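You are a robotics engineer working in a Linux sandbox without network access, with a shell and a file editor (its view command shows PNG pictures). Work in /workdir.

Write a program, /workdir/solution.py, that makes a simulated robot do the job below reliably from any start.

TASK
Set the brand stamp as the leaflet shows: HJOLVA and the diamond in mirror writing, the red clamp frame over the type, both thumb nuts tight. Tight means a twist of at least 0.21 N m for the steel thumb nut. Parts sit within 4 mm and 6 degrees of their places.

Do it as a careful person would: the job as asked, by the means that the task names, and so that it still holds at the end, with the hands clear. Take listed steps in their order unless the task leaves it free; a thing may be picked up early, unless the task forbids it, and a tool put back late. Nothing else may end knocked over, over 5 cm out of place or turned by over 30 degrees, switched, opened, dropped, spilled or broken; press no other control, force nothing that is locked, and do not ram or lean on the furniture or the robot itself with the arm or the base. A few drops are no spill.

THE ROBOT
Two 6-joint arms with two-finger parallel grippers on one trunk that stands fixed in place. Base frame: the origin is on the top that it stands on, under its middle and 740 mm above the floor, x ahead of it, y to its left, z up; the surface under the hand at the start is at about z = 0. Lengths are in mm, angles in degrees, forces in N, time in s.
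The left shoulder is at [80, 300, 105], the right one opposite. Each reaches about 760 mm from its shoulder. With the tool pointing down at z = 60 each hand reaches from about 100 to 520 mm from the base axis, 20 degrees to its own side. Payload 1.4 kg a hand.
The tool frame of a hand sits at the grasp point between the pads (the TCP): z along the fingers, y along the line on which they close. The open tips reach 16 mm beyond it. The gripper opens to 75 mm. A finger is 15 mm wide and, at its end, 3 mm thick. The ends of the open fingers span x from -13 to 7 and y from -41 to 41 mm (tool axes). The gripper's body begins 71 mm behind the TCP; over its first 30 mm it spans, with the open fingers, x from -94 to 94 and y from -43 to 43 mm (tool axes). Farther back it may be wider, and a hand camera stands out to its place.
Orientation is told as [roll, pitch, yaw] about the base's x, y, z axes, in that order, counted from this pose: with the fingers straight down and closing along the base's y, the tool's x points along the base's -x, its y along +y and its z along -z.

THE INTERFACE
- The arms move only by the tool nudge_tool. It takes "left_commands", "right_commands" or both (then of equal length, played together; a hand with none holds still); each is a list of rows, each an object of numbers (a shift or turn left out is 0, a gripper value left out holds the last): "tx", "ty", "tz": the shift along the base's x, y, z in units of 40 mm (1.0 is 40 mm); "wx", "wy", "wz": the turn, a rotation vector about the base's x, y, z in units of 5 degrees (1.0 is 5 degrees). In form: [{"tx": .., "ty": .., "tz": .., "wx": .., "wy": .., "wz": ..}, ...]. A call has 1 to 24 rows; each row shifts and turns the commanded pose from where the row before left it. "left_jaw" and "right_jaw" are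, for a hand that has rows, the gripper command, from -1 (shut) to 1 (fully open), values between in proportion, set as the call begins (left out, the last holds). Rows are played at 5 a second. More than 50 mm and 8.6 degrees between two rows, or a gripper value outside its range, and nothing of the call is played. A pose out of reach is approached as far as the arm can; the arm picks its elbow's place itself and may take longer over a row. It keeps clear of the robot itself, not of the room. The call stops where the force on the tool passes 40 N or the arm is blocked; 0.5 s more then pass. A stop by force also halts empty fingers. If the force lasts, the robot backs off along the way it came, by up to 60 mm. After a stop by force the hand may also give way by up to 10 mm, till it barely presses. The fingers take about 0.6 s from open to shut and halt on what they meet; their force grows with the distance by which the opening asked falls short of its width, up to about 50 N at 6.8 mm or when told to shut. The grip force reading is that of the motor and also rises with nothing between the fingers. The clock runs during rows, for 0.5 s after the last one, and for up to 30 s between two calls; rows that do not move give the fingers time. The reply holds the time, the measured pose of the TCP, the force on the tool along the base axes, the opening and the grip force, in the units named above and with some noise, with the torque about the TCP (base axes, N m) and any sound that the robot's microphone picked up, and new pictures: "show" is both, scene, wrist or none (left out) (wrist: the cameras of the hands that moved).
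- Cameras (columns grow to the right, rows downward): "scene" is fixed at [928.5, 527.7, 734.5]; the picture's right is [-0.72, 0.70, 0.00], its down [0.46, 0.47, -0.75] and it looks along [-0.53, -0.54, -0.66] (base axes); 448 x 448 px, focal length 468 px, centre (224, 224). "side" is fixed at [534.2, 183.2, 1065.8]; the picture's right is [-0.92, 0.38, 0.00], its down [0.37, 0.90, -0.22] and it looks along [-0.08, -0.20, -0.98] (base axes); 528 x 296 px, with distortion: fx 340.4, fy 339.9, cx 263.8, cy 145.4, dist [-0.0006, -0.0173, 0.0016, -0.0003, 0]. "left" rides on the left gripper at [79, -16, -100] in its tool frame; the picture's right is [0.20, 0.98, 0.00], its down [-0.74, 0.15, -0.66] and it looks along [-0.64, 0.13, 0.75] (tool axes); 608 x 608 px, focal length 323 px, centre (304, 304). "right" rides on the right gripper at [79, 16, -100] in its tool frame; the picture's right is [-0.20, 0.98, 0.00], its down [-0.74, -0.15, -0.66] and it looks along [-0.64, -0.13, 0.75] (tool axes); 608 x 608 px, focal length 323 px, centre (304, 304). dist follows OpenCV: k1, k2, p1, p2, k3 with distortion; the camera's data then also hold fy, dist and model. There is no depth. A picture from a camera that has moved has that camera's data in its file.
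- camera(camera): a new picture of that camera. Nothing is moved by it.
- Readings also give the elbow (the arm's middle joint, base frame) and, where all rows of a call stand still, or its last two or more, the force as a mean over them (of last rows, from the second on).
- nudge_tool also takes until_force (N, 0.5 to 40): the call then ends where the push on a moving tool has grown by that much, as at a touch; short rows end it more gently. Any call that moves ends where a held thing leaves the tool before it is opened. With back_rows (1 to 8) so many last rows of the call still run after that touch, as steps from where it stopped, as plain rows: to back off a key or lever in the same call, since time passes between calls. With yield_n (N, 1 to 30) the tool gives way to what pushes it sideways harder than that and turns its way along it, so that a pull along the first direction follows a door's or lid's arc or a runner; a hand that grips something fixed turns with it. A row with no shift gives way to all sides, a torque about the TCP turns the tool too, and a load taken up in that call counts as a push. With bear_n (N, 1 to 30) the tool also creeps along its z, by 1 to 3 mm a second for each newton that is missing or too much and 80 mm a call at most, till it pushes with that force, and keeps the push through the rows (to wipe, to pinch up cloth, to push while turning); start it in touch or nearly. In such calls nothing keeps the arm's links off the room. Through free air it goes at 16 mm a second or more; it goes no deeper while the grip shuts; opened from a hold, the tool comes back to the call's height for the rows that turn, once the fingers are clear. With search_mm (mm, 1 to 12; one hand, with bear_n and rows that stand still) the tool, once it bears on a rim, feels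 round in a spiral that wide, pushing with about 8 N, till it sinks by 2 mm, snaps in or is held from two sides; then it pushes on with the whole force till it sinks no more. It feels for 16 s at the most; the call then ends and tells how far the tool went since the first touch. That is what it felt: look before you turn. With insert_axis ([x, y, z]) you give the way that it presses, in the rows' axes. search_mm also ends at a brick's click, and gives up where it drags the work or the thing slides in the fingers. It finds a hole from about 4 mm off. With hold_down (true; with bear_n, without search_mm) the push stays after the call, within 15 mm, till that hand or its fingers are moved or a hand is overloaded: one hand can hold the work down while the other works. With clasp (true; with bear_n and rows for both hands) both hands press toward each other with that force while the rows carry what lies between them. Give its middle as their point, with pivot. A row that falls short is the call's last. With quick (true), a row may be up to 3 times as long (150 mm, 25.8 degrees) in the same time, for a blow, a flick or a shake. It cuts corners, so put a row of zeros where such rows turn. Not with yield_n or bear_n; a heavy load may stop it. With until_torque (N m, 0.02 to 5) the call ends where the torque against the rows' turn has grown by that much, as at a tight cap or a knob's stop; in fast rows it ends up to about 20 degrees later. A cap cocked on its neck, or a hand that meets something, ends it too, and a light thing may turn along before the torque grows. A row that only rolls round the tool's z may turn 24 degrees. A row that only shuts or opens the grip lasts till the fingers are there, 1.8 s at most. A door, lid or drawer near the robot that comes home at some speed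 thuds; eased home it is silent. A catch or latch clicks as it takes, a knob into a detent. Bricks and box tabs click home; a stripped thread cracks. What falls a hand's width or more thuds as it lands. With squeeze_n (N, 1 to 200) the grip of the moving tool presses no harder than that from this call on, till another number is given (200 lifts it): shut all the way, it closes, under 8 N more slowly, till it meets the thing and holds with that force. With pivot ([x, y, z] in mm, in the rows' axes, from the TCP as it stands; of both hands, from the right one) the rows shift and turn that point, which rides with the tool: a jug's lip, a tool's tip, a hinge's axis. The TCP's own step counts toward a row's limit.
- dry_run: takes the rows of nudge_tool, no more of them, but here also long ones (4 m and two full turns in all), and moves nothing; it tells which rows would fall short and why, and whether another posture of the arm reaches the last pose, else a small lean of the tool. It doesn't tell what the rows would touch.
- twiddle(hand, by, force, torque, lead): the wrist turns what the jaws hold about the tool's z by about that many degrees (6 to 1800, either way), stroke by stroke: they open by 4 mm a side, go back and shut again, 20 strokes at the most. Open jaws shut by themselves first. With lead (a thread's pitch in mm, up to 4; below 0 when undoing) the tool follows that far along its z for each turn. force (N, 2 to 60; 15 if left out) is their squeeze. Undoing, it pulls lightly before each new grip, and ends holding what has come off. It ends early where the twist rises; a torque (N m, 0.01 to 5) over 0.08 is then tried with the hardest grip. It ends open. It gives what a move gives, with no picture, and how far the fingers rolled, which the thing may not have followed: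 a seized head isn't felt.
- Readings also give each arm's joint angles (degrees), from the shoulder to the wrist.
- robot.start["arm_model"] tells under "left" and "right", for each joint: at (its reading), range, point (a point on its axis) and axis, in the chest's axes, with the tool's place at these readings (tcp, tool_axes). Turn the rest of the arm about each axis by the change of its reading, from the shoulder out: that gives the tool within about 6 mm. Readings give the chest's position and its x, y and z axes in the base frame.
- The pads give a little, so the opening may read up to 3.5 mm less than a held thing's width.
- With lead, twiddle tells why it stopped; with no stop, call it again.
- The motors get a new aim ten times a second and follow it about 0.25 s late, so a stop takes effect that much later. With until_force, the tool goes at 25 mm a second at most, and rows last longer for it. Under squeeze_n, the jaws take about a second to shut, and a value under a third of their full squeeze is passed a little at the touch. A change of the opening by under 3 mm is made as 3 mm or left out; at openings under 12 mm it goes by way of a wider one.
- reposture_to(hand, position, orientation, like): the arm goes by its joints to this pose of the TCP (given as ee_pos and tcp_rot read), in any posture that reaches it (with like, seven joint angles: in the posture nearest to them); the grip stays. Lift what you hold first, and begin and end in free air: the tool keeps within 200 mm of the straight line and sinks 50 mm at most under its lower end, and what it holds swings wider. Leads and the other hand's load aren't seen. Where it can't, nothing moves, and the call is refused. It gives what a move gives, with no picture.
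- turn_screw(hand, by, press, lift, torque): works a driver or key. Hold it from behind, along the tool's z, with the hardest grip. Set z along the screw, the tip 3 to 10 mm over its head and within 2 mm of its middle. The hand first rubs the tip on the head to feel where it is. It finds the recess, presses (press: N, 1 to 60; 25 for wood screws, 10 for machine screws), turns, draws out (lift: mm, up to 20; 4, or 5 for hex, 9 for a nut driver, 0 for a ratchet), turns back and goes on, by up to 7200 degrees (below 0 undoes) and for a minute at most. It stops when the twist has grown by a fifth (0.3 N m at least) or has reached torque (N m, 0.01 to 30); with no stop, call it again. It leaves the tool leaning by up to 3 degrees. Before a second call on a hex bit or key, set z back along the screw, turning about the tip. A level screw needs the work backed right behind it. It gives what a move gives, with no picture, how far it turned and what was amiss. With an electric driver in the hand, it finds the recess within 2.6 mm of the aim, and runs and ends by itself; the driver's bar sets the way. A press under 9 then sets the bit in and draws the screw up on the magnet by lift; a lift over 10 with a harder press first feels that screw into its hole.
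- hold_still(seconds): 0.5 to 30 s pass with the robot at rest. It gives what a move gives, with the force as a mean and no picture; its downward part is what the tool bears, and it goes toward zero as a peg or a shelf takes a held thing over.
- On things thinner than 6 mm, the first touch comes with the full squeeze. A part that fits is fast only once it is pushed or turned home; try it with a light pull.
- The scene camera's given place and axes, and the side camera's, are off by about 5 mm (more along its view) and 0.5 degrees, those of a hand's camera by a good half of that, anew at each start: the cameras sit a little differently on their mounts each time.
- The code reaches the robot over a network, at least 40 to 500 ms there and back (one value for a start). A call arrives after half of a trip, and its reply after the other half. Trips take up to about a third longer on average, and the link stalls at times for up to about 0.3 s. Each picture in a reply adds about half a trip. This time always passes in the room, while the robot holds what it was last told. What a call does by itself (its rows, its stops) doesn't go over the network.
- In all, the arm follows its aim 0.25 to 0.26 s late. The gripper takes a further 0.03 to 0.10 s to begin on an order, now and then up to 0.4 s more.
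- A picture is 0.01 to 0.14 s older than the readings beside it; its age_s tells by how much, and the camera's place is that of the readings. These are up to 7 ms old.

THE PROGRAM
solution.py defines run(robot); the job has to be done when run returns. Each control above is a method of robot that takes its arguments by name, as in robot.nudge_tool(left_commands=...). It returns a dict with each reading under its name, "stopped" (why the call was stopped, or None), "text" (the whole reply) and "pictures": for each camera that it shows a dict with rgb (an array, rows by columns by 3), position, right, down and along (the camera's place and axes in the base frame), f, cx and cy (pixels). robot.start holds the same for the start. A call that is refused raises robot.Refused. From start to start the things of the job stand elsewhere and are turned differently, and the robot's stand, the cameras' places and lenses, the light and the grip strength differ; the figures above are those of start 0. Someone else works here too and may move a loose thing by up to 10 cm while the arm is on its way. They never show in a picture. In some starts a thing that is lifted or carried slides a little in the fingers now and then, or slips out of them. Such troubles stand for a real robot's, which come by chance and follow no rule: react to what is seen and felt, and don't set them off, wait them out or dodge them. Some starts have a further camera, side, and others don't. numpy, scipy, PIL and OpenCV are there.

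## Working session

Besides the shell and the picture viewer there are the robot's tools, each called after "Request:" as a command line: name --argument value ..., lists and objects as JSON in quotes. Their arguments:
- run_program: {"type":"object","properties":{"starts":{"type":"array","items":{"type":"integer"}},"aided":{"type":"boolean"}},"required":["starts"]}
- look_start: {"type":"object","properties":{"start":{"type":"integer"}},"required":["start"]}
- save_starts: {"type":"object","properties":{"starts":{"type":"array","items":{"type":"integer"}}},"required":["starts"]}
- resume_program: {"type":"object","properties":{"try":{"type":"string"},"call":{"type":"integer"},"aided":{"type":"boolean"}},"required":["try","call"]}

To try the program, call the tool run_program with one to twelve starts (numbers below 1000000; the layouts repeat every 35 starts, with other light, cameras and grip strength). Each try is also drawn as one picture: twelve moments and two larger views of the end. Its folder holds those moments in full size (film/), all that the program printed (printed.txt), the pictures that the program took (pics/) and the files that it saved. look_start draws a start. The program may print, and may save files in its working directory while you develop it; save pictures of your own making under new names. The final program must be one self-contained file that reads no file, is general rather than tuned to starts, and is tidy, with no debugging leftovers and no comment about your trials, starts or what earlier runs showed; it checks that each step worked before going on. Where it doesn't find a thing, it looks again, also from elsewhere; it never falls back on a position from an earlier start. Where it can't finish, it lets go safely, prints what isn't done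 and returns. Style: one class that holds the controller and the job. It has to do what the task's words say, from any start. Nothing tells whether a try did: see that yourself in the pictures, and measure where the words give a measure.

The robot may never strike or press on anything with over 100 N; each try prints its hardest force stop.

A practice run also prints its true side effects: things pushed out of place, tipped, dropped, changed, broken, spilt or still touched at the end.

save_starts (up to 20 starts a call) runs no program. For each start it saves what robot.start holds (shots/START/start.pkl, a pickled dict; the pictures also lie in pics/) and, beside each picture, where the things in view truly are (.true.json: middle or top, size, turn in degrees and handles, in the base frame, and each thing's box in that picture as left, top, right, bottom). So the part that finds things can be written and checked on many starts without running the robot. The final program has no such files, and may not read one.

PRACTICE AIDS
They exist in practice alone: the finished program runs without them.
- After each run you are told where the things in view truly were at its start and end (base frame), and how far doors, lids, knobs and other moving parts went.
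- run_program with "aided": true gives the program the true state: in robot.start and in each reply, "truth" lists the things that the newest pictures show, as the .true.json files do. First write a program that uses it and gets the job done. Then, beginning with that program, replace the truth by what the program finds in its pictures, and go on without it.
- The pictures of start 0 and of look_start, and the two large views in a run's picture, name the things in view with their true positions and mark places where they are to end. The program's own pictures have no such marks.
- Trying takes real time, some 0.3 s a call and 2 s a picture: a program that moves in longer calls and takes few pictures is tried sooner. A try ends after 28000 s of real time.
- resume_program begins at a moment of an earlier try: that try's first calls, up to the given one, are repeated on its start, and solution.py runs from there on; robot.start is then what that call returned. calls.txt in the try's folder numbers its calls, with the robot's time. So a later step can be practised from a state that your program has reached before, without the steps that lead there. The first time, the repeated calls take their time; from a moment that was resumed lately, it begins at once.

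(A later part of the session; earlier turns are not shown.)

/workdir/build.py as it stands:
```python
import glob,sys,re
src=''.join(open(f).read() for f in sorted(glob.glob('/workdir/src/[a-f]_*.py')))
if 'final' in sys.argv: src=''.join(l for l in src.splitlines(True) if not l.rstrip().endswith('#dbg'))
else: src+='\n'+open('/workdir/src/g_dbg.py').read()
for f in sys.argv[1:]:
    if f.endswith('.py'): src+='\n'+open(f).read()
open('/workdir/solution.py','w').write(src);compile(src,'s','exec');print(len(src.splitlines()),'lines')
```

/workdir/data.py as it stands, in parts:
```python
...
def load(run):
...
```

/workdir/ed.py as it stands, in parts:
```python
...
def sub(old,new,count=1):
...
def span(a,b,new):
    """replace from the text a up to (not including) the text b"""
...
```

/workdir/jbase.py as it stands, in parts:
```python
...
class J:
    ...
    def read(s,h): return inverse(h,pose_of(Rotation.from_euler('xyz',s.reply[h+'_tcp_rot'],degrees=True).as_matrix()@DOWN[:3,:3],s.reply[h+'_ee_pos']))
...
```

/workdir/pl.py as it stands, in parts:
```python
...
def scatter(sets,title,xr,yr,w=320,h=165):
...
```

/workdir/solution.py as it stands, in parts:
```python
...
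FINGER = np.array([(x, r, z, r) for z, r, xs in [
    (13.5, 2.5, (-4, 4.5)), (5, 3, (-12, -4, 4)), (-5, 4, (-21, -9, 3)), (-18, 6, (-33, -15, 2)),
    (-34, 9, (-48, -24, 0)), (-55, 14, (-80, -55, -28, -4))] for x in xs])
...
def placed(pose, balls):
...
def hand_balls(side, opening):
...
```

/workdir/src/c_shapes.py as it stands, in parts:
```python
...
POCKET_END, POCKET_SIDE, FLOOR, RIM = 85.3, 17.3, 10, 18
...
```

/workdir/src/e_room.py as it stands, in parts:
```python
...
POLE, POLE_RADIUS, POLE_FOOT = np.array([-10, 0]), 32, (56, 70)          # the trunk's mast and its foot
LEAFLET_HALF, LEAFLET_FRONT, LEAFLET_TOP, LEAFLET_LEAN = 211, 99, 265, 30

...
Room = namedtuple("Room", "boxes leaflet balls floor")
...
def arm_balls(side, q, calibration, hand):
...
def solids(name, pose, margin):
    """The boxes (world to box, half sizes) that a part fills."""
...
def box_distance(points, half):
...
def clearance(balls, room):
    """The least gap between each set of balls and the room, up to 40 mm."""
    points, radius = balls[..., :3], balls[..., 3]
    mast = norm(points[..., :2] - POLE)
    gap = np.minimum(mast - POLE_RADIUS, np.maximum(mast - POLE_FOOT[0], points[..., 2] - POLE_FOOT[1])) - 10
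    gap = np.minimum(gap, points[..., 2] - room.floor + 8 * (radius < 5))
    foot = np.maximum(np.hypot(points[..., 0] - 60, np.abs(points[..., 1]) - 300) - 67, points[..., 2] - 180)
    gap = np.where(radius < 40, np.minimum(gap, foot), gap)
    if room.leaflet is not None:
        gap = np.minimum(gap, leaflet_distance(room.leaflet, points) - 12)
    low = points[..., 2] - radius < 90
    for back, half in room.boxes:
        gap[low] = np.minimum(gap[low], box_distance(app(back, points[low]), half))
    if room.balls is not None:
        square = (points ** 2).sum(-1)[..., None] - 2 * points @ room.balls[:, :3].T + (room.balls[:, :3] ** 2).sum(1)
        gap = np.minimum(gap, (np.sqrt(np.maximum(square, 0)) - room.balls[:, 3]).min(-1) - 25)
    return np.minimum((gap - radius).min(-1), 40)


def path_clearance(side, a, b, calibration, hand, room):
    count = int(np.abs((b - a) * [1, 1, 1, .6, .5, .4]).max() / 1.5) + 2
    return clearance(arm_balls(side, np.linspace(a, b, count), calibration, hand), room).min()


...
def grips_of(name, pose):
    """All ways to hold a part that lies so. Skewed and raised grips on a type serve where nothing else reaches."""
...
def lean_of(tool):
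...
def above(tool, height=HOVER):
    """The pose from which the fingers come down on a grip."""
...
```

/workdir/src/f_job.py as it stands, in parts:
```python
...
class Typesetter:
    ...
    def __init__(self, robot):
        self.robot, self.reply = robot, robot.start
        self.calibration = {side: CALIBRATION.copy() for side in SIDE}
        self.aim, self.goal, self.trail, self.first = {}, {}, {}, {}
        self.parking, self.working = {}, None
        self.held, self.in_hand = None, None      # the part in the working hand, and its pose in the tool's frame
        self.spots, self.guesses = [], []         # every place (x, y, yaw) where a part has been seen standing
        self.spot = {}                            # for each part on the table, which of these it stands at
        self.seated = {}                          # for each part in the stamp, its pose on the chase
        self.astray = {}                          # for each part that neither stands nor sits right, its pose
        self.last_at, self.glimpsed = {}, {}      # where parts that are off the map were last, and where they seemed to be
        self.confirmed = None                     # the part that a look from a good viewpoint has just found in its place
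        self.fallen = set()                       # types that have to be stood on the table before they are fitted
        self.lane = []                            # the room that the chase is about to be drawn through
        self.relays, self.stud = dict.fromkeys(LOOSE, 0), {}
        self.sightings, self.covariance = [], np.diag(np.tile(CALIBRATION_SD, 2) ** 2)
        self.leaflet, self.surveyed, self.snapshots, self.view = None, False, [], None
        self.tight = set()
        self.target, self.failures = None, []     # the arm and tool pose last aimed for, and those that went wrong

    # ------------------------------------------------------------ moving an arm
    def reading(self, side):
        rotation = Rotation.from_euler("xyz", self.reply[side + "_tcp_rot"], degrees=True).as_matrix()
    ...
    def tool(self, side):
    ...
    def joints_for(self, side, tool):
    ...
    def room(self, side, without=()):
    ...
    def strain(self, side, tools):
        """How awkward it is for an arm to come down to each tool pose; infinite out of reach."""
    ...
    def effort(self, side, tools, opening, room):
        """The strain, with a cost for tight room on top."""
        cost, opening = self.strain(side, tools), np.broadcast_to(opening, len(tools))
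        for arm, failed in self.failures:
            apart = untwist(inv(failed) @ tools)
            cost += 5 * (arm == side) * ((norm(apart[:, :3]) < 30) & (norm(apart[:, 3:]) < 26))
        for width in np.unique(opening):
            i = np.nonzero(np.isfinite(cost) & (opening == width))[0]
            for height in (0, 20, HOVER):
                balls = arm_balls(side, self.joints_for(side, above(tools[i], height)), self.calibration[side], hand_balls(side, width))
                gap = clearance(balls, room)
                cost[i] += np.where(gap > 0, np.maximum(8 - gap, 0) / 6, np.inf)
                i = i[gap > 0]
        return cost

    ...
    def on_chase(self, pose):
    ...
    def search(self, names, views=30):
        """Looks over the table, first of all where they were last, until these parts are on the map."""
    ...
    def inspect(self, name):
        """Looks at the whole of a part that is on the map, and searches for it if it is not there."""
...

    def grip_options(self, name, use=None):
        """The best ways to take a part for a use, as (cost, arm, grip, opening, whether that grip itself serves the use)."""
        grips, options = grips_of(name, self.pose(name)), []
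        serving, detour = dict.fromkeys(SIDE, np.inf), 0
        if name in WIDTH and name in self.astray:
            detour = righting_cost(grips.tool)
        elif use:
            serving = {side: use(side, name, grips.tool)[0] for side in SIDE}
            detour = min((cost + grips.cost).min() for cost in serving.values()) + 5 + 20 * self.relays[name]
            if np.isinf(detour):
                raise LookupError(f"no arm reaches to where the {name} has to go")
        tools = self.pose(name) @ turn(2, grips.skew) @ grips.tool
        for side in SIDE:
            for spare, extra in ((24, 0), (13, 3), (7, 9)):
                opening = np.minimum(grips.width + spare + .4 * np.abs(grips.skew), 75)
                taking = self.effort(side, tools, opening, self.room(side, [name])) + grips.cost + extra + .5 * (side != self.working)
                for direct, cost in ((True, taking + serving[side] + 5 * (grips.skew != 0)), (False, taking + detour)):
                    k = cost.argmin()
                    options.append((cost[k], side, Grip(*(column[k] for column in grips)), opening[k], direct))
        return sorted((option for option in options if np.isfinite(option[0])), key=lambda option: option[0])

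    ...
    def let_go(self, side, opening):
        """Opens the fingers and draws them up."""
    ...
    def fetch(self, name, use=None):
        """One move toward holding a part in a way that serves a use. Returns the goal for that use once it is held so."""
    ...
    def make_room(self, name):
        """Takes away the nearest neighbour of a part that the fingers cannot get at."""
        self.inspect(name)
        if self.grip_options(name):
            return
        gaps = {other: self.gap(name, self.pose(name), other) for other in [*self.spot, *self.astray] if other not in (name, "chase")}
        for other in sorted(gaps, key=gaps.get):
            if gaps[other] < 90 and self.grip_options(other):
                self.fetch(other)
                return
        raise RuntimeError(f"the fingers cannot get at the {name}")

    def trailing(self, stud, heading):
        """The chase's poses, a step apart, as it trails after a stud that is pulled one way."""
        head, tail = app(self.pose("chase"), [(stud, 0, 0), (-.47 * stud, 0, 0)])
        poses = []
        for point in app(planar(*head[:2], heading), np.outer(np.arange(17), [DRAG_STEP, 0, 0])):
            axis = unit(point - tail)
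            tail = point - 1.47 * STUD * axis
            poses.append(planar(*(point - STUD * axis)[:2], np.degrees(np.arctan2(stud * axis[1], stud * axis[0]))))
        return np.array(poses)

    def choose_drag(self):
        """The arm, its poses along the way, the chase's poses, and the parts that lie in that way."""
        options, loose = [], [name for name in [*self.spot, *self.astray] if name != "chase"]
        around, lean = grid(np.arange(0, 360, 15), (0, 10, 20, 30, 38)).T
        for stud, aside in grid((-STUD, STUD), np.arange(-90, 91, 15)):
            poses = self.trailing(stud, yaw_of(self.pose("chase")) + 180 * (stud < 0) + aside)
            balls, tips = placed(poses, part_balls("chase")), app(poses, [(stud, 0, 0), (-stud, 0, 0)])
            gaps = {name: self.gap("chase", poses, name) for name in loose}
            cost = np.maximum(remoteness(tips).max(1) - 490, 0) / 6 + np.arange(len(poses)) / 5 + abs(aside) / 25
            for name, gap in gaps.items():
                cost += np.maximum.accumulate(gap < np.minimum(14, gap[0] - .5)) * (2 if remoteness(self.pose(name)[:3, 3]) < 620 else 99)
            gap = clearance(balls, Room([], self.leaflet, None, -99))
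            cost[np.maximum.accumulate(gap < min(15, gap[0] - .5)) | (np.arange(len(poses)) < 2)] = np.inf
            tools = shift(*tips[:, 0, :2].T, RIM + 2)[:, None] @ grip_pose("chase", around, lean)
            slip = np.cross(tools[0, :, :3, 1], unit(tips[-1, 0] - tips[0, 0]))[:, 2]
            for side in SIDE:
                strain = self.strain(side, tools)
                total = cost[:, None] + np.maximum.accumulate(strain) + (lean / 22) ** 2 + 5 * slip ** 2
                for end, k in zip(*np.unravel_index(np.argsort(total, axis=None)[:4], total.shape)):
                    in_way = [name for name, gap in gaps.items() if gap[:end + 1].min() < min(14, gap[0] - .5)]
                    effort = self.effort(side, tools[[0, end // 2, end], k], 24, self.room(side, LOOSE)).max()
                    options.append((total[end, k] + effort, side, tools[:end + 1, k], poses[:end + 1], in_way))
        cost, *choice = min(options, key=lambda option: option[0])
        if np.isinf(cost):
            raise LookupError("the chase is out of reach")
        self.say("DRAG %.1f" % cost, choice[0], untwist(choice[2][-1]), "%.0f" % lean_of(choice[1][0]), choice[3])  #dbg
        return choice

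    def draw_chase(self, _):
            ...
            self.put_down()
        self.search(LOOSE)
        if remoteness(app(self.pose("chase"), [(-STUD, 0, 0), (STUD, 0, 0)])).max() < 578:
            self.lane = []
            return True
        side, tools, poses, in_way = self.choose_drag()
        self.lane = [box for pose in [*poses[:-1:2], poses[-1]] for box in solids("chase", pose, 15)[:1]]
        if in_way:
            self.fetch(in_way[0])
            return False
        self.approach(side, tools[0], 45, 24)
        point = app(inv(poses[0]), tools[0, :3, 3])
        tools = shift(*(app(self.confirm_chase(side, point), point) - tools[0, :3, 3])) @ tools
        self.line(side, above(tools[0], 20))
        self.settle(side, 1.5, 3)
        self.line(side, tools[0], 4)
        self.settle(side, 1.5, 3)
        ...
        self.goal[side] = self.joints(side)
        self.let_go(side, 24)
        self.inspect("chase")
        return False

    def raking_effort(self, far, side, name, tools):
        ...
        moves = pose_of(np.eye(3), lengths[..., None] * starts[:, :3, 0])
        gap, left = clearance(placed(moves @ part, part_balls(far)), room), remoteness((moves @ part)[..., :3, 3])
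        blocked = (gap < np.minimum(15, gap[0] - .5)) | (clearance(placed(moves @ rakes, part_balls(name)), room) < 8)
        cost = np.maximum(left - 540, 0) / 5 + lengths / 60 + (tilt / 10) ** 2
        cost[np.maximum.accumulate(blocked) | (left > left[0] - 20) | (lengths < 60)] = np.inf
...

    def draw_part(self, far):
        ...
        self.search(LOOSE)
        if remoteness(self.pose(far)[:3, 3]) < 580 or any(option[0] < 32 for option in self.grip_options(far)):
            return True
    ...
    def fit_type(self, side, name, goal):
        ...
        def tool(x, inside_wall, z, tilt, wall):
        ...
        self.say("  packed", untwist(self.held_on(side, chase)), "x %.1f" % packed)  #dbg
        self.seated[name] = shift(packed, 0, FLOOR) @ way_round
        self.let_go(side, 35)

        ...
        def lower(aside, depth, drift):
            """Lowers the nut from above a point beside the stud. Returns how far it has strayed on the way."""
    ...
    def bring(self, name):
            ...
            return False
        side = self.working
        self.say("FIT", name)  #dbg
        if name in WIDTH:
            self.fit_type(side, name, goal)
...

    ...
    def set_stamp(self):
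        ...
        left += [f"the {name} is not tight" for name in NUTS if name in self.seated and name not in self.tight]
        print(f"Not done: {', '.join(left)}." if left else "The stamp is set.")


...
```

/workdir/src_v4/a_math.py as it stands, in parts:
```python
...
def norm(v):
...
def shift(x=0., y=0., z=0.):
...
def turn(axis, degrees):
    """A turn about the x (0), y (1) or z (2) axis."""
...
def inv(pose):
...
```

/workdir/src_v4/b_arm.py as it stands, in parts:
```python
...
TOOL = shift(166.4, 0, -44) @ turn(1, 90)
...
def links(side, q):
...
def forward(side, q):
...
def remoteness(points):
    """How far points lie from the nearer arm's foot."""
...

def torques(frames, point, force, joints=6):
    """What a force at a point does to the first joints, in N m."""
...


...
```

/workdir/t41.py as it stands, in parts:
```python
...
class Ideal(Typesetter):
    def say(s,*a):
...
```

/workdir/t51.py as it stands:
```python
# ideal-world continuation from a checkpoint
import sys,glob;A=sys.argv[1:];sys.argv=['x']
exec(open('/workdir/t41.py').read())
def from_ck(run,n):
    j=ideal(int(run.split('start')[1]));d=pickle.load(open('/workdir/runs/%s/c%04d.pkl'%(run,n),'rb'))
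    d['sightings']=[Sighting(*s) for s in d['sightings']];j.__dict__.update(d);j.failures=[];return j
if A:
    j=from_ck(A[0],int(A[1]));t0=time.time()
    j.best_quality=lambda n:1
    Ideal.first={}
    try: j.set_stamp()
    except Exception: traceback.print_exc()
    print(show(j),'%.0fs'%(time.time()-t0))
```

```bash
cd /workdir && export OMP_NUM_THREADS=1 OPENBLAS_NUM_THREADS=1 && python3 build.py && cat > t55.py <<'EOF'
__name__='x';exec(open('/workdir/solution.py').read())
D=pickle.load(open('/workdir/runs/023_start16/guard.pkl','rb'))
D=[d for d in D if 'row 1' not in d[4]];print(len(D))
bad=np.array(['body' in d[4] for d in D]);gap=np.array([d[3] for d in D])
for lo in range(-32,6,4): m=(gap>=lo)&(gap<lo+4);print(lo,m.sum(),bad[m].sum())
H=hand_balls('left',45)
# which ball is the nearest, for refused and allowed poses
from collections import Counter
rows=[]
for d,b in zip(D,bad):
    B=placed(d[0],H);g=np.hypot(B[:,0]-60,B[:,1]-300)-B[:,3];g[B[:,2]-B[:,3]>180]=999
    grp=[g[:len(FINGER)*2].min(),g[len(FINGER)*2:][:9].min(),g[len(FINGER)*2:][9:12].min(),g[len(FINGER)*2:][12:].min()]
    rows.append(grp+[b,d[1][0]])
R=np.array(rows)
for k,n in enumerate(('finger','palm','wrist','camera')):
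    print(n,'least allowed',np.sort(R[R[:,4]==0,k])[:12])
print(R[R[:,4]==1][np.argsort(-R[R[:,4]==1,:4].min(1))][:25])
EOF
cd /tmp; python3 /workdir/t55.py
```

```text
2227 lines
353
-32 20 17
-28 27 21
-24 34 24
-20 41 27
-16 54 30
-12 38 27
-8 47 25
-4 40 18
0 33 17
4 19 10
finger least allowed [54.5 54.6 59.2 59.5 60.9 61.6 61.8 61.9 62.1 62.2 63.4 63.4]
palm least allowed [59.6 63.1 65.6 65.8 67.4 68.3 68.9 70.5 70.6 70.8 70.8 71.2]
wrist least allowed [83.9 85.9 87.1 88.  89.3 93.7 95.1 95.9 96.5 96.6 97.3 99. ]
camera least allowed [35.6 37.1 37.8 39.  42.2 42.3 42.4 42.8 42.9 43.4 44.9 45. ]
[[  72.5   79.4  112.3   80.6    1.    80.7]
 [  90.9  113.5  147.9   72.4    1.   -73.7]
 [  81.6   92.5  128.    72.4    1.  -104.6]
 [  79.2   98.3  133.7   72.2    1.    87.8]
 [  71.9   76.4  100.5   97.5    1.   -93.2]
 [  80.3   93.4  129.9   71.9    1.    24.7]
 [  71.8   78.2  108.1   77.6    1.   -95.3]
 [  71.1   76.7  103.4   91.4    1.   -71.9]
 [  92.1   99.2  131.6   71.1    1.   110.8]
 [  71.1  105.1  141.5   72.     1.    67.9]
 [  71.    74.    92.4  103.2    1.    70. ]
 [  70.5   74.4   95.7  110.2    1.   -58.8]
 [  70.    76.9  108.7   96.1    1.   102.8]
 [  69.8   84.5  120.2   73.3    1.   101. ]
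 [  69.3   77.5  109.7   72.9    1.   -96. ]
 [  69.1   73.9   98.9   93.7    1.    29.2]
 [  69.    75.7  106.9  100.4    1.   -32. ]
 [  69.    78.5  113.6   87.7    1.    71.1]
 [  75.4   79.8  108.2   68.9    1.    75.2]
 [  68.9   75.8  105.2   81.7    1.    16.1]
 [  68.1   75.1  104.5   81.     1.   -78.1]
 [  68.1   71.6  100.7   73.8    1.   -62.3]
 [  67.7   74.4  105.5   67.9    1.    65.8]
 [  67.6   79.8  115.6   98.     1.    78.2]
 [  72.1   80.9  114.5   67.6    1.    39.7]]
```

```bash
cd /workdir && export OMP_NUM_THREADS=1 OPENBLAS_NUM_THREADS=1 && cat >> t55.py <<'EOF'
Q=np.array([d[2] for d in D])
def best_split(f):
    o=np.argsort(f);b=bad[o];c=np.cumsum(b);n=np.arange(1,len(b)+1)
    e1=(n-c)+(c[-1]-c);e2=c+((len(b)-n)-(c[-1]-c));k1,k2=e1.argmin(),e2.argmin()
    return (e1[k1],'<',round(f[o][k1],1)) if e1[k1]<e2[k2] else (e2[k2],'>',round(f[o][k2],1))
for k in range(6): print('q',k,best_split(Q[:,k]))
print('|q5|',best_split(abs(Q[:,5])),'|q4|',best_split(abs(Q[:,4])))
fr=links('left',Q);T=fr[-1]@TOOL
def seg(P,a,b):
    d=b-a;t=np.clip(((P-a[:,None])*d[:,None]).sum(-1)/(d*d).sum(-1)[:,None],0,1);return norm(P-a[:,None]-t[...,None]*d[:,None])
B=placed(T,H);nf=len(FINGER)*2
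G={'finger':slice(0,nf),'palm':slice(nf,nf+9),'wrist':slice(nf+9,nf+12),'cam':slice(nf+12,None),'all':slice(0,None),'nocam':slice(0,nf+12)}
S={'foot':(np.tile([60,300,0.],(len(Q),1)),np.tile([60,300,105.],(len(Q),1))),'upper':(fr[1][:,:3,3],fr[2][:,:3,3]),'fore':(fr[2][:,:3,3],fr[3][:,:3,3]),'sh':((fr[1]@shift(0,-30))[:,:3,3],(fr[1]@shift(0,30))[:,:3,3])}
for g,sl in G.items():
    for s,(a,b) in S.items(): print(g,s,best_split((seg(B[:,sl,:3],a,b)-B[:,sl,3]).min(1)))
exec(open('/workdir/pl.py').read())
import inspect;print(open('/workdir/pl.py').read())
EOF
cd /tmp; python3 /workdir/t55.py | tail -48
```

```text
 [  69.    78.5  113.6   87.7    1.    71.1]
 [  75.4   79.8  108.2   68.9    1.    75.2]
 [  68.9   75.8  105.2   81.7    1.    16.1]
 [  68.1   75.1  104.5   81.     1.   -78.1]
 [  68.1   71.6  100.7   73.8    1.   -62.3]
 [  67.7   74.4  105.5   67.9    1.    65.8]
 [  67.6   79.8  115.6   98.     1.    78.2]
 [  72.1   80.9  114.5   67.6    1.    39.7]]
q 0 (np.int64(137), '<', np.float64(110.8))
q 1 (np.int64(130), '<', np.float64(0.6))
q 2 (np.int64(121), '>', np.float64(145.3))
q 3 (np.int64(115), '>', np.float64(62.5))
q 4 (np.int64(135), '<', np.float64(25.5))
q 5 (np.int64(135), '<', np.float64(59.5))
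|q5| (np.int64(135), '>', np.float64(12.5)) |q4| (np.int64(120), '>', np.float64(0.6))
finger foot (np.int64(105), '<', np.float64(71.4))
finger upper (np.int64(110), '<', np.float64(59.6))
finger fore (np.int64(123), '<', np.float64(175.1))
finger sh (np.int64(111), '<', np.float64(53.1))
palm foot (np.int64(109), '<', np.float64(81.6))
palm upper (np.int64(110), '<', np.float64(61.8))
palm fore (np.int64(120), '<', np.float64(144.4))
palm sh (np.int64(111), '<', np.float64(61.8))
wrist foot (np.int64(112), '<', np.float64(114.5))
wrist upper (np.int64(112), '<', np.float64(94.6))
wrist fore (np.int64(120), '>', np.float64(33.4))
wrist sh (np.int64(112), '<', np.float64(94.5))
cam foot (np.int64(136), '>', np.float64(45.3))
cam upper (np.int64(134), '>', np.float64(57.7))
cam fore (np.int64(121), '<', np.float64(117.4))
cam sh (np.int64(131), '>', np.float64(44.2))
all foot (np.int64(99), '<', np.float64(71.1))
all upper (np.int64(116), '<', np.float64(49.7))
all fore (np.int64(120), '>', np.float64(33.4))
all sh (np.int64(109), '<', np.float64(52.8))
nocam foot (np.int64(105), '<', np.float64(71.4))
nocam upper (np.int64(110), '<', np.float64(59.6))
nocam fore (np.int64(120), '>', np.float64(33.4))
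nocam sh (np.int64(111), '<', np.float64(53.1))
import numpy as np,cv2
def scatter(sets,title,xr,yr,w=320,h=165):
    im=np.full((h,w,3),255,np.uint8);P=lambda x,y:(int((x-xr[0])/(xr[1]-xr[0])*w),int((yr[1]-y)/(yr[1]-yr[0])*h))
    for y in range(int(np.ceil(yr[0])),int(yr[1])+1): cv2.line(im,P(xr[0],y),P(xr[1],y),(215,)*3 if y else (90,)*3)
    for x in range(int(np.ceil(xr[0])),int(xr[1])+1): cv2.line(im,P(x,yr[0]),P(x,yr[1]),(215,)*3 if x else (90,)*3)
    for xs,ys,c,fill in sets:
        for x,y in zip(xs,ys): cv2.circle(im,P(x,y),2,c,-1 if fill else 1)
    cv2.putText(im,title,(3,11),0,.38,(0,0,0),1);cv2.rectangle(im,(0,0),(w-1,h-1),(0,0,0));return im
```

```bash
cd /workdir && export OMP_NUM_THREADS=1 OPENBLAS_NUM_THREADS=1 && rm -f v/a.png && cat >> t55.py <<'EOF'
import re
short=np.array([float(m.group(1)) if (m:=re.search(r'short by ([\d.]+)',d[4])) else 0 for d in D])
print(Counter(re.sub(r'[\d.]+','#',d[4]) for d in D))
ims=[]
for g in ('finger','palm','cam'):
    P=B[:,G[g]];k=(np.hypot(P[...,0]-60,P[...,1]-300)-P[...,3]).argmin(1);p=P[np.arange(len(P)),k];v=p[:,:2]-[60,300];v=v*(1-p[:,3]/norm(v))[:,None]/10
    ims.append(scatter([(v[bad,0],v[bad,1],(0,0,255),1),(v[~bad,0],v[~bad,1],(0,150,0),1)],g,(-6,14),(-14,14),400,560))
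cv2.imwrite('/workdir/v/a.png',np.hstack(ims))
print(np.histogram(short[bad],10))
EOF
cd /tmp; python3 /workdir/t55.py | tail -5
```

```text
        for x,y in zip(xs,ys): cv2.circle(im,P(x,y),2,c,-1 if fill else 1)
    cv2.putText(im,title,(3,11),0,.38,(0,0,0),1);cv2.rectangle(im,(0,0),(w-1,h-1),(0,0,0));return im

Counter({'every row is in reach': 137, "left hand would fall short: row # (row #: the arm would meet the robot's body; short by # mm and # degrees; no clear posture reaches the last pose from here)": 127, "left hand would fall short: row # (row #: the arm would meet the robot's body; short by # mm and # degrees; no clear posture reaches the last pose from here; it does with the tool turned by [-#, #, #] degrees about the base axes)": 44, "left hand would fall short: row # (row #: the arm would meet the robot's body; short by # mm and # degrees; no clear posture reaches the last pose from here; it does with the tool turned by [-#, #, -#] degrees about the base axes)": 18, "left hand would fall short: row # (row #: the arm would meet the robot's body; short by # mm and # degrees; no clear posture reaches the last pose from here; it does with the tool turned by [#, #, #] degrees about the base axes)": 17, "left hand would fall short: row # (row #: the arm would meet the robot's body; short by # mm and # degrees; no clear posture reaches the last pose from here; it does with the tool turned by [-#, -#, #] degrees about the base axes)": 5, "left hand would fall short: row # (row #: the arm would meet the robot's body; short by # mm and # degrees; another posture of the arm reaches the last pose)": 4, "left hand would fall short: row # (row #: the arm would meet the robot's body; short by # mm and # degrees; no clear posture reaches the last pose from here; it does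 with the tool turned by [-#, -#, -#] degrees about the base axes)": 1})
(array([ 9,  6, 11, 14, 10, 59, 65, 15, 13, 14]), array([ 5. , 11.4, 17.8, 24.2, 30.6, 37. , 43.4, 49.8, 56.2, 62.6, 69. ]))
```

View /workdir/v/a.png

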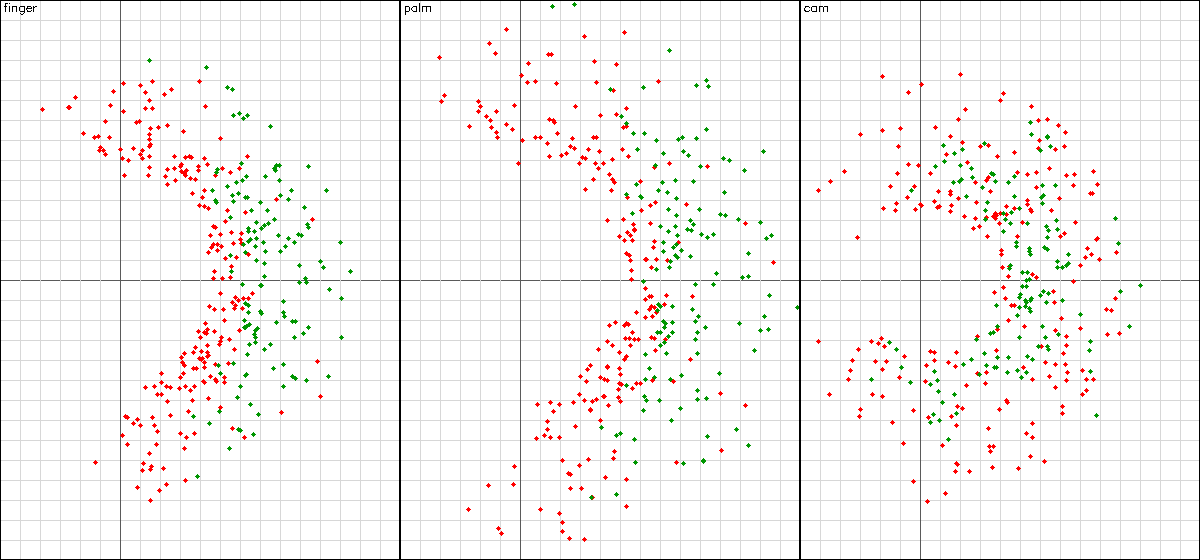

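```bash
cd /workdir && export OMP_NUM_THREADS=1 OPENBLAS_NUM_THREADS=1 && cat >> t55.py <<'EOF'
print('=====')
Tn=forward('left',Q);res=[]
for op in (45,75,14):
  Bn=placed(Tn,hand_balls('left',op));P=Bn[...,:3]-[60,300,0];r=Bn[...,3]
  f_round=(np.maximum(np.hypot(P[...,0],P[...,1]),0)-r)[:,:nf+12].min(1)
  f_up=(seg(Bn[:,:nf+12,:3],*S['upper'])-r[:,:nf+12]).min(1)
  for top in (5,20,40,60):
    for hx in (20,36):
      for hy in (60,80,100):
        fp=(box_distance(P,np.array([hx,hy,top]))-r)[:,:nf+12].min(1)
        for m in range(0,45,2):
          for nm,f in (('round',f_round),('up',f_up)):
            for R_ in range(36,76,2):
                res.append((int((((fp<m)|(f<R_))!=bad).sum()),op,top,hx,hy,m,nm,R_))
res.sort();print(*res[:15],sep='\n')
EOF
cd /tmp; python3 /workdir/t55.py | sed -n '/=====/,$p'
```

```text
=====
(19, 45, 40, 36, 100, 6, 'up', 50)
(20, 45, 40, 20, 80, 24, 'up', 50)
(20, 45, 40, 36, 100, 8, 'up', 50)
(21, 45, 60, 20, 100, 16, 'up', 50)
(22, 45, 40, 20, 100, 20, 'up', 50)
(22, 45, 60, 20, 80, 24, 'up', 50)
(23, 45, 40, 20, 80, 26, 'up', 50)
(23, 45, 40, 20, 100, 16, 'up', 50)
(23, 45, 40, 20, 100, 18, 'up', 50)
(23, 45, 40, 36, 100, 6, 'up', 48)
(24, 45, 20, 20, 80, 24, 'up', 50)
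(24, 45, 20, 20, 80, 26, 'up', 50)
(24, 45, 40, 20, 80, 22, 'up', 50)
(24, 45, 40, 20, 80, 24, 'up', 48)
(24, 45, 40, 20, 80, 28, 'up', 50)
```

```bash
cd /workdir && export OMP_NUM_THREADS=1 OPENBLAS_NUM_THREADS=1 && cat > t56.py <<'EOF'
import sys;sys.argv=['x']
exec(open('/workdir/t51.py').read())
j=from_ck('022_start16',220);j.best_quality=lambda n:1
def seg(P,a,b):
    d=b-a;t=np.clip(((P-a[:,None])*d[:,None]).sum(-1)/(d*d).sum(-1)[:,None],0,1);return norm(P-a[:,None]-t[...,None]*d[:,None])
side='left';nf=len(FINGER)*2
def gaps(tools,op):
    out=[]
    for h in (0,20,62):
        q=j.joints_for(side,above(tools,h));fr=links(side,q);B=placed(above(tools,h),hand_balls(side,op));P=B[...,:3]-[60,300,0];r=B[...,3]
        out.append(np.stack([(box_distance(P,np.array([36,100,40]))-r-6)[:,:nf+12].min(1),(seg(B[:,:nf+12,:3],fr[1][:,:3,3],fr[2][:,:3,3])-r[:nf+12].max(0)[:nf+12]-50).min(1),
          (np.hypot(P[...,0],P[...,1])-r-50)[:,nf+12:].min(1),(seg(B[:,nf+12:,:3],fr[1][:,:3,3],fr[2][:,:3,3])-r[:,nf+12:]-40).min(1)],1))
    return np.min(out,0)
for name,pose in (('O',j.pose('O')),):
  g=grips_of(name,pose);tools=pose@turn(2,g.skew)@g.tool;st=j.strain(side,tools);i=np.nonzero(np.isfinite(st))[0]
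  for op in (60,49,43):
    G=gaps(tools[i],op);k=np.argsort(-G.min(1))[:7];print(op)
    for a in k: print('  ',G[a],round(float(lean_of(g.tool[i[a]]))),g.skew[i[a]],g.width[i[a]],'%.1f %.1f'%(st[i[a]],g.cost[i[a]]),j.joints_for(side,tools[i[a]]))
EOF
python3 t56.py
```

```text
60
   [13.1  6.6 14.5 18.6] -20 25.0 26 3.5 13.6 [-13.4  -8.6 141.6  66.4  -8.8 -21.1]
   [19.1 15.1  6.1  8.1] -20 13.0 26 3.6 7.6 [-19.8  -6.4 139.9  66.6  -7.1 -15.7]
   [16.1 12.4  5.   7.8] -20 13.0 26 3.6 7.3 [-20.1  -7.1 140.4  66.7  -7.2 -16. ]
   [13.1  9.8  4.1  7.5] -20 13.0 26 3.7 7.6 [-20.4  -7.8 141.   66.8  -7.3 -16.3]
   [10.2  3.9 14.1 18.7] -20 25.0 26 3.6 13.3 [-13.8  -9.3 142.2  66.4  -9.  -21.5]
   [ 7.2  1.3 13.7 18.9] -20 25.0 26 3.7 13.6 [-14.2 -10.  142.7  66.5  -9.1 -21.9]
   [19.3  5.5  0.8  8.7] -10 13.0 26 2.4 7.0 [-23.1 -18.1 144.1  64.3  -4.5 -19.9]
49
   [14.2  8.4 14.5 18.6] -20 25.0 26 3.5 13.6 [-13.4  -8.6 141.6  66.4  -8.8 -21.1]
   [19.2 17.   6.1  8.1] -20 13.0 26 3.6 7.6 [-19.8  -6.4 139.9  66.6  -7.1 -15.7]
   [11.2  5.7 14.1 18.7] -20 25.0 26 3.6 13.3 [-13.8  -9.3 142.2  66.4  -9.  -21.5]
   [16.2 14.4  5.   7.8] -20 13.0 26 3.6 7.3 [-20.1  -7.1 140.4  66.7  -7.2 -16. ]
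   [13.2 11.8  4.1  7.5] -20 13.0 26 3.7 7.6 [-20.4  -7.8 141.   66.8  -7.3 -16.3]
   [ 8.3  3.1 13.7 18.9] -20 25.0 26 3.7 13.6 [-14.2 -10.  142.7  66.5  -9.1 -21.9]
   [19.4  6.3  0.8  8.7] -10 13.0 26 2.4 7.0 [-23.1 -18.1 144.1  64.3  -4.5 -19.9]
43
   [14.8  9.5 14.5 18.6] -20 25.0 26 3.5 13.6 [-13.4  -8.6 141.6  66.4  -8.8 -21.1]
   [11.8  6.9 14.1 18.7] -20 25.0 26 3.6 13.3 [-13.8  -9.3 142.2  66.4  -9.  -21.5]
   [19.2 18.2  6.1  8.1] -20 13.0 26 3.6 7.6 [-19.8  -6.4 139.9  66.6  -7.1 -15.7]
   [16.2 15.4  5.   7.8] -20 13.0 26 3.6 7.3 [-20.1  -7.1 140.4  66.7  -7.2 -16. ]
   [ 8.9  4.3 13.7 18.9] -20 25.0 26 3.7 13.6 [-14.2 -10.  142.7  66.5  -9.1 -21.9]
   [13.2 12.6  4.1  7.5] -20 13.0 26 3.7 7.6 [-20.4  -7.8 141.   66.8  -7.3 -16.3]
   [19.4  7.   0.8  8.7] -10 13.0 26 2.4 7.0 [-23.1 -18.1 144.1  64.3  -4.5 -19.9]
```

```bash
cd /workdir && export OMP_NUM_THREADS=1 OPENBLAS_NUM_THREADS=1 && cat > p12.py <<'EOF'
from ed import *
sub('''    foot = np.maximum(np.hypot(points[..., 0] - 60, np.abs(points[..., 1]) - 300) - 67, points[..., 2] - 180)
''','''    off = np.abs(points) - [0, 300, 0]
    off[..., 0] = points[..., 0] - 60
    foot = np.minimum(np.maximum(norm(off[..., :2]) - 52, points[..., 2] - 180), box_distance(off, PLATE) - 6)
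''')
sub('''LEAFLET_HALF, LEAFLET_FRONT,''','''PLATE = np.array([36, 100, 40])                                          # half sizes of the plate under an arm
LEAFLET_HALF, LEAFLET_FRONT,''')
sub('''def path_clearance(''','''def own_clearance(side, q, hand):
    """The gap between a hand and the upper arm that carries it."""
    frames = links(side, q)
    x, y, z, radius = np.moveaxis(placed(inv(frames[1]) @ frames[-1] @ TOOL, hand), -1, 0)
    return (np.sqrt(x * x + y * y + np.minimum(z, 0) ** 2) - radius).min(-1) - 50


def path_clearance(''')
sub('''                balls = arm_balls(side, self.joints_for(side, above(tools[i], height)), self.calibration[side], hand_balls(side, width))
                gap = clearance(balls, room)
''','''                q, hand = self.joints_for(side, above(tools[i], height)), hand_balls(side, width)
                gap = np.minimum(clearance(arm_balls(side, q, self.calibration[side], hand), room), own_clearance(side, q, hand))
''')
sub('''def torques(''','''def awkwardness(points):
    """By how much points lie too far from the nearer arm, or too near to it, for an easy grip."""
    return np.maximum(np.abs(remoteness(points) - 355) - 185, 0)


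def torques(''')
sub('''room), remoteness((moves @ part)[..., :3, 3])''','''room), awkwardness((moves @ part)[..., :3, 3])''')
sub('''np.maximum(left - 540, 0) / 5 + lengths''','''left / 5 + lengths''')
sub('''        if remoteness(self.pose(far)[:3, 3]) < 580 or any(''','''        if awkwardness(self.pose(far)[:3, 3]) < 40 or any(''')
sub('''    def grip_options(self, name, use=None):''','''    def grip_options(self, name, use=None, without=()):''')
sub('''taking = self.effort(side, tools, opening, self.room(side, [name])) +''','''taking = self.effort(side, tools, opening, self.room(side, [name, *without])) +''')
span('''        """Takes away the nearest neighbour of''','''    def trailing(''','''        """Takes away a neighbour that keeps the fingers from a part."""
        self.inspect(name)
        others = [other for other in [*self.spot, *self.astray] if other not in (name, "chase")]
        others = sorted(others, key=lambda other: self.gap(name, self.pose(name), other))[:4] + ["chase"]
        for count in range(len(others) + 1):
            if self.grip_options(name, without=others[:count]):
                break
        else:
            raise RuntimeError(f"the fingers cannot get at the {name}")
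        for other in reversed(others[:count]):
            if other == "chase" and "frame" not in self.seated and not self.on_chase(self.pose(name)):
                return self.drag_chase(name)
            if other != "chase" and self.grip_options(other):
                self.lane = solids(name, self.pose(name), 110)
                return self.fetch(other)
        return None

''')
sub('''    def choose_drag(self):''','''    def choose_drag(self, hemmed):''')
sub('''            gap = clearance(balls, Room([], self.leaflet, None, -99))
''','''            if hemmed:
                cost[(gaps[hemmed] < gaps[hemmed][0] + 45) | (gaps[hemmed].min() < gaps[hemmed][0] - .5)] = np.inf
            gap = clearance(balls, Room([], self.leaflet, None, -99))
''')
sub('''            self.lane = []
            return True
        side, tools, poses, in_way = self.choose_drag()
''','''            self.lane = []
            return True
        self.drag_chase()
        return False

    def drag_chase(self, hemmed=None):
        """Pulls the chase by a stud, toward the arms or away from a part that it hems in; or first clears its way."""
        side, tools, poses, in_way = self.choose_drag(hemmed)
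''')
sub('''            self.fetch(in_way[0])
            return False
''','''            self.fetch(in_way[0])
            return
''')
sub('''        self.let_go(side, 24)
        self.inspect("chase")
        return False
''','''        self.let_go(side, 24)
        self.inspect("chase")
''')
sub('''        self.seated[name] = shift(packed, 0, FLOOR) @ way_round
''','''        self.seated[name] = shift(packed, 0, FLOOR) @ way_round
''')
sub('''        side = self.working
        self.say("FIT", name)  #dbg
''','''        side, self.lane = self.working, []
        self.say("FIT", name)  #dbg
''')
sub('''# the room that the chase is about to be drawn through''','''# boxes round the room that has to stay free for the next move''')
EOF
python3 p12.py; python3 build.py; python3 t51.py 022_start16 220 | tail -5
(python3 t52.py "range(0,35,2)" 2 > /tmp/o1.txt 2>&1 & python3 t52.py "range(1,35,2)" 2 > /tmp/o2.txt 2>&1; wait); cat /tmp/o1.txt /tmp/o2.txt | grep -v "TROUBLE" | awk '{printf "%s | ", $0; if (NR%2==0) print ""}' | sed 's/The stamp is set./ok/g'
```

```text
2254 lines
The stamp is set.
O:l(26.4)> O:l(4.6) J:r(8.1) H:l(5.0) f:l(4.7) n1:r(3.9) [r10 176] n2:l(6.1) [l10 176] 4s
0 ok 0 moves 16 rakes 0 max 14 13s | 2 ok 0 moves 12 rakes 0 max 11 7s | 
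4 ok 0 moves 15 rakes 0 max 15 10s | 6 ok 0 moves 11 rakes 0 max 9 7s | 
8 ok 0 moves 11 rakes 0 max 9 7s | 10 ok 0 moves 14 rakes 0 max 15 9s | 
12 ok 0 moves 12 rakes 0 max 12 7s | 14 ok 0 moves 13 rakes 0 max 11 9s | 
16 ok 0 moves 13 rakes 0 max 23 8s | 18 ok 0 moves 14 rakes 1 max 30 13s | 
20 ok 0 moves 11 rakes 0 max 10 7s | 22 ok 0 moves 14 rakes 0 max 14 9s | 
24 ok 0 moves 14 rakes 0 max 12 9s | 26 ok 0 moves 13 rakes 0 max 12 8s | 
28 ok 0 moves 12 rakes 0 max 10 8s | 30 ok 0 moves 16 rakes 0 max 15 11s | 
32 ok 0 moves 15 rakes 2 max 37 17s | 34 ok 0 moves 16 rakes 0 max 21 11s | 
1 ok 0 moves 13 rakes 0 max 12 9s | 3 ok 0 moves 17 rakes 0 max 10 14s | 
5 ok 0 moves 11 rakes 0 max 11 7s | 7 ok 0 moves 12 rakes 0 max 10 8s | 
9 ok 0 moves 13 rakes 0 max 11 9s | 11 ok 0 moves 11 rakes 0 max 11 7s | 
13 ok 0 moves 12 rakes 0 max 12 8s | 15 ok 0 moves 12 rakes 0 max 16 7s | 
17 ok 0 moves 12 rakes 0 max 13 8s | 19 ok 0 moves 13 rakes 0 max 12 7s | 
21 ok 0 moves 12 rakes 0 max 10 8s | 23 ok 0 moves 16 rakes 2 max 58 20s | 
25 ok 0 moves 13 rakes 0 max 11 8s | 27 ok 0 moves 13 rakes 0 max 12 7s | 
29 ok 0 moves 11 rakes 0 max 12 7s | 31 ok 0 moves 14 rakes 0 max 11 8s | 
33 ok 0 moves 10 rakes 0 max 8 6s | 
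```

```bash
cd /workdir && export OMP_NUM_THREADS=1 OPENBLAS_NUM_THREADS=1 && cat > t57.py <<'EOF'
# things that moved while not being handled (from the truth in the saved views)
import sys,glob,pickle,os,numpy as np
for run in sorted(glob.glob('/workdir/runs/0[12][0-9]_start*')):
    if int(run.split('/')[-1][:3])<int(sys.argv[1]): continue
    last={};handled=set();out=[]
    for f in sorted(glob.glob(run+'/v*.pkl')):
        d=pickle.load(open(f,'rb'))
        if d['held']: handled.add(d['held'].split()[0].lower())
        for t in d.get('truth') or []:
            n=t['name'];c=np.array(t['centre'])
            if 'nut' in n: continue
            k=n.replace('letter ','').replace(' type','').replace('clamp ','').replace('stamp ','')
            if n in last and np.linalg.norm(c-last[n][0])>6 and k not in handled and (d['held'] or '').lower()!=k: out.append((k,round(last[n][1]),round(d['t']),last[n][0].round().tolist(),c.round().tolist()))
            last[n]=c,d['t']
    if out: print(run[14:],out)
EOF
python3 t57.py 15
```

```text
015_start1 [('j', 460, 480, [478.0, -9.0, 18.0], [461.0, -61.0, 18.0])]
015_start8 [('leaflet', 155, 160, [638.0, 96.0, 133.0], [649.0, -35.0, 133.0])]
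017_start10 [('l', 660, 679, [662.0, 88.0, 18.0], [668.0, 95.0, 18.0])]
017_start27 [('frame', 555, 568, [219.0, 16.0, 5.0], [172.0, 85.0, 5.0])]
018_start2 [('v', 327, 336, [308.0, 320.0, 18.0], [259.0, 238.0, 18.0]), ('j', 580, 598, [161.0, 38.0, 18.0], [208.0, 58.0, 15.0])]
018_start5 [('v', 210, 221, [355.0, 469.0, 18.0], [371.0, 535.0, 18.0])]
020_start0 [('chase', 197, 244, [644.0, -152.0, 20.0], [420.0, -118.0, 20.0])]
020_start23 [('v', 245, 266, [711.0, 42.0, 18.0], [662.0, -58.0, 18.0])]
020_start3 [('chase', 308, 340, [659.0, 14.0, 20.0], [610.0, 38.0, 20.0])]
020_start32 [('o', 515, 538, [748.0, -2.0, 18.0], [683.0, -90.0, 18.0])]
021_start15 [('h', 443, 455, [666.0, 320.0, 18.0], [608.0, 272.0, 18.0])]
021_start23 [('v', 248, 270, [711.0, 42.0, 18.0], [663.0, -57.0, 18.0])]
021_start3 [('chase', 137, 193, [659.0, 14.0, 20.0], [374.0, 123.0, 20.0]), ('diamond', 212, 230, [438.0, -39.0, 18.0], [430.0, -29.0, 18.0]), ('a', 291, 311, [359.0, -159.0, 18.0], [326.0, -83.0, 18.0]), ('o', 565, 576, [522.0, -119.0, 18.0], [579.0, -105.0, 18.0])]
022_start18 [('h', 706, 726, [689.0, -93.0, 18.0], [656.0, -122.0, 18.0])]
022_start21 [('a', 143, 161, [407.0, -101.0, 18.0], [323.0, -72.0, 15.0])]
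022_start23 [('diamond', 84, 102, [337.0, -55.0, 18.0], [324.0, -105.0, 15.0]), ('v', 317, 339, [711.0, 42.0, 18.0], [652.0, -77.0, 18.0])]
022_start24 [('h', 617, 635, [441.0, 1.0, 18.0], [498.0, 20.0, 15.0])]
022_start32 [('o', 493, 516, [748.0, -2.0, 18.0], [685.0, -90.0, 18.0])]
```

```bash
cd /workdir && export OMP_NUM_THREADS=1 OPENBLAS_NUM_THREADS=1 && python3 - <<'EOF'
import glob,pickle
for f in sorted(glob.glob('/workdir/runs/015_start8/v*.pkl')):
    d=pickle.load(open(f,'rb'))
    l=[(t['centre'],t.get('turn')) for t in d['truth'] or [] if 'leaflet' in t['name']]
    if l and 120<d['t']<200: print(d['t'],l)
EOF
awk '$1>=640 && $1<=900' runs/022_start18/log.txt | grep -v "saw .* s [0-9][0-9]\? $" | cut -c1-150
```

```text
129.8 [([638.0, 96.0, 133.0], None)]
135.9 [([638.0, 96.0, 133.0], None)]
142.4 [([638.0, 96.0, 133.0], None)]
155.2 [([638.0, 96.0, 133.0], None)]
160.4 [([649.0, -35.0, 133.0], None)]
165.9 [([649.0, -35.0, 133.0], None)]
169.7 [([649.0, -35.0, 133.0], None)]
185.8 [([649.0, -35.0, 133.0], None)]
193.6 [([649.0, -35.0, 133.0], None)]
 646 look left
 653 look left
 657   pre [-0.   0.5  0.3 -0.  -0.   0.1]
 659   shut 53.5
 662 RAKE H left [654.5  16.5  23.6   5.1  12.3 -44.8] [576.7 -61.3] 32
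 670 TROUBLE the left arm was stopped: stopped in row 21 (left hand): the held thing left the tool; the commanded pose is now the measured one
 670 CHECKPOINT 360 H
 678 look left
 678   no chase q 1.00 n 21 [0. 1.]
 678   saw frame q 0.99 n 220 s inf [555.8  37.5   0.5   0.2  -0.5 170.6]
 678   saw nut 2 q 1.00 n 52 s 5905 [660.3  92.2  -1.2  -0.6   0.2   0. ]
 678 PLAN frame 27.3 left [ 32.8  -0.   17.8  68.9  -0.  166.3] 0.0 75.0 True
 686 look left
 691 look left
 691   no frame q 0.66 n 154 [0.5 0.9]
 696   pre [-1.7  0.1 -0.5 -0.1 -0.4 -0. ]
 697   shut 53.2
 700 RAKE H left [655.   15.2   4.9   5.9  -2.4 134.9] [608.3 -31.4] 40
 706 look left
 706   in hand [-0.5  0.6  0.1 -0.  -0.2 -0.2] q 0.85 n 95
 706   no chase q 0.88 n 33 [0. 1.]
 706   no H q 1.00 n 15 [0.3 1. ]
 711   rake [753.5 -79.1  -0.8   5.4  -2.6 135.3]
 715   rake [ 712.2 -114.   -13.4    6.2   -3.8  136.5]
 726 look left
 730 look left
 730   no chase q 1.00 n 18 [0.1 0.8]
 735 look left
 735   no chase q 1.00 n 37 [0.1 0.8]
 746 look left
 746   saw H q 0.97 n 33 s inf [ 661.2 -123.1   -5.1   -0.4    0.8  -44.3]
 746 CHECKPOINT 398 H
 746 RELAY frame [190. -60.   0.   0.   0.  90.] 45
 756 look left
 756   in hand [-0.7 -0.5  2.4  0.   5.7  0.4] q 0.97 n 79
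 768 PLAN H 14.8 right [ -0.   -7.8  31.3  35.2 -35.2  84.9] 0.0 49.0 False
 780 look right
 780   no nut 1 q 0.66 n 53 [1.  0.8]
 787 look right
 790   pre [-0.6 -0.6 -0.7  0.1 -0.2  0. ]
 792   shut 24.8
 795 RELAY H [ 430. -180.    0.   -0.   -0. -120.] 45
 801 look right
 801   in hand [-0.3  4.2 -0.8  0.3  0.4 -0.3] q 1.00 n 19
 811 CHECKPOINT 433 H
 811 PLAN H 9.2 right [  4.9  -0.   32.   15.7  -0.  179.3] 0.0 50.0 True
 818 look right
 823 look right
 826   pre [ 0.4 -1.2  0.4 -0.  -0.1 -0. ]
 828   shut 25.5
 830 FIT H
 835 look right
 835   in hand [ 0.4 -0.3  0.3 -0.5  0.3  0.3] q 1.00 n 61
 835   chase [-0.1  0.2  1.5] 0.12 161
 843   hover [76.8 -3.1 25.6 -6.  -0.   0.3] x 76.5
 849   wall [69.4  0.5 13.7 -6.1  0.5  0. ]
 853   down [70.4 -0.3  9.4  0.1  0.2 -0.1]
 853   packed [70.4 -0.3  9.4  0.1  0.2 -0.1] x 71.5
 859 look right
 859   chase [-0.1  0.4  0.9] 0.09 195
 859   seat H [-1.5  0.4 -0.7  0.7  0.6 -0.7] q 1.00 n 79 ray 1.5
 859 CHECKPOINT 461 nut 1
 859 CHECKPOINT 461 nut 2
 859 CHECKPOINT 461 frame
 859 PLAN frame 4.3 right [ -3.8   0.   18.9   0.  -20.    0. ] 0.0 75.0 True
 866 look right
 873 look right
 877   pre [ 0.6 -0.7 -0.   0.1  0.1  0.2]
 879   shut 53.5
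 882 FIT frame
 888 look right
 888   in hand [ 0.1  0.2  0.1 -0.7 -0.1  0.3] q 0.99 n 169
 888   chase [ 1.3  0.3 -0.5] -0.00 119
 896   hover [  -1.8    4.    54.6    0.   -15.6 -179.1]
```

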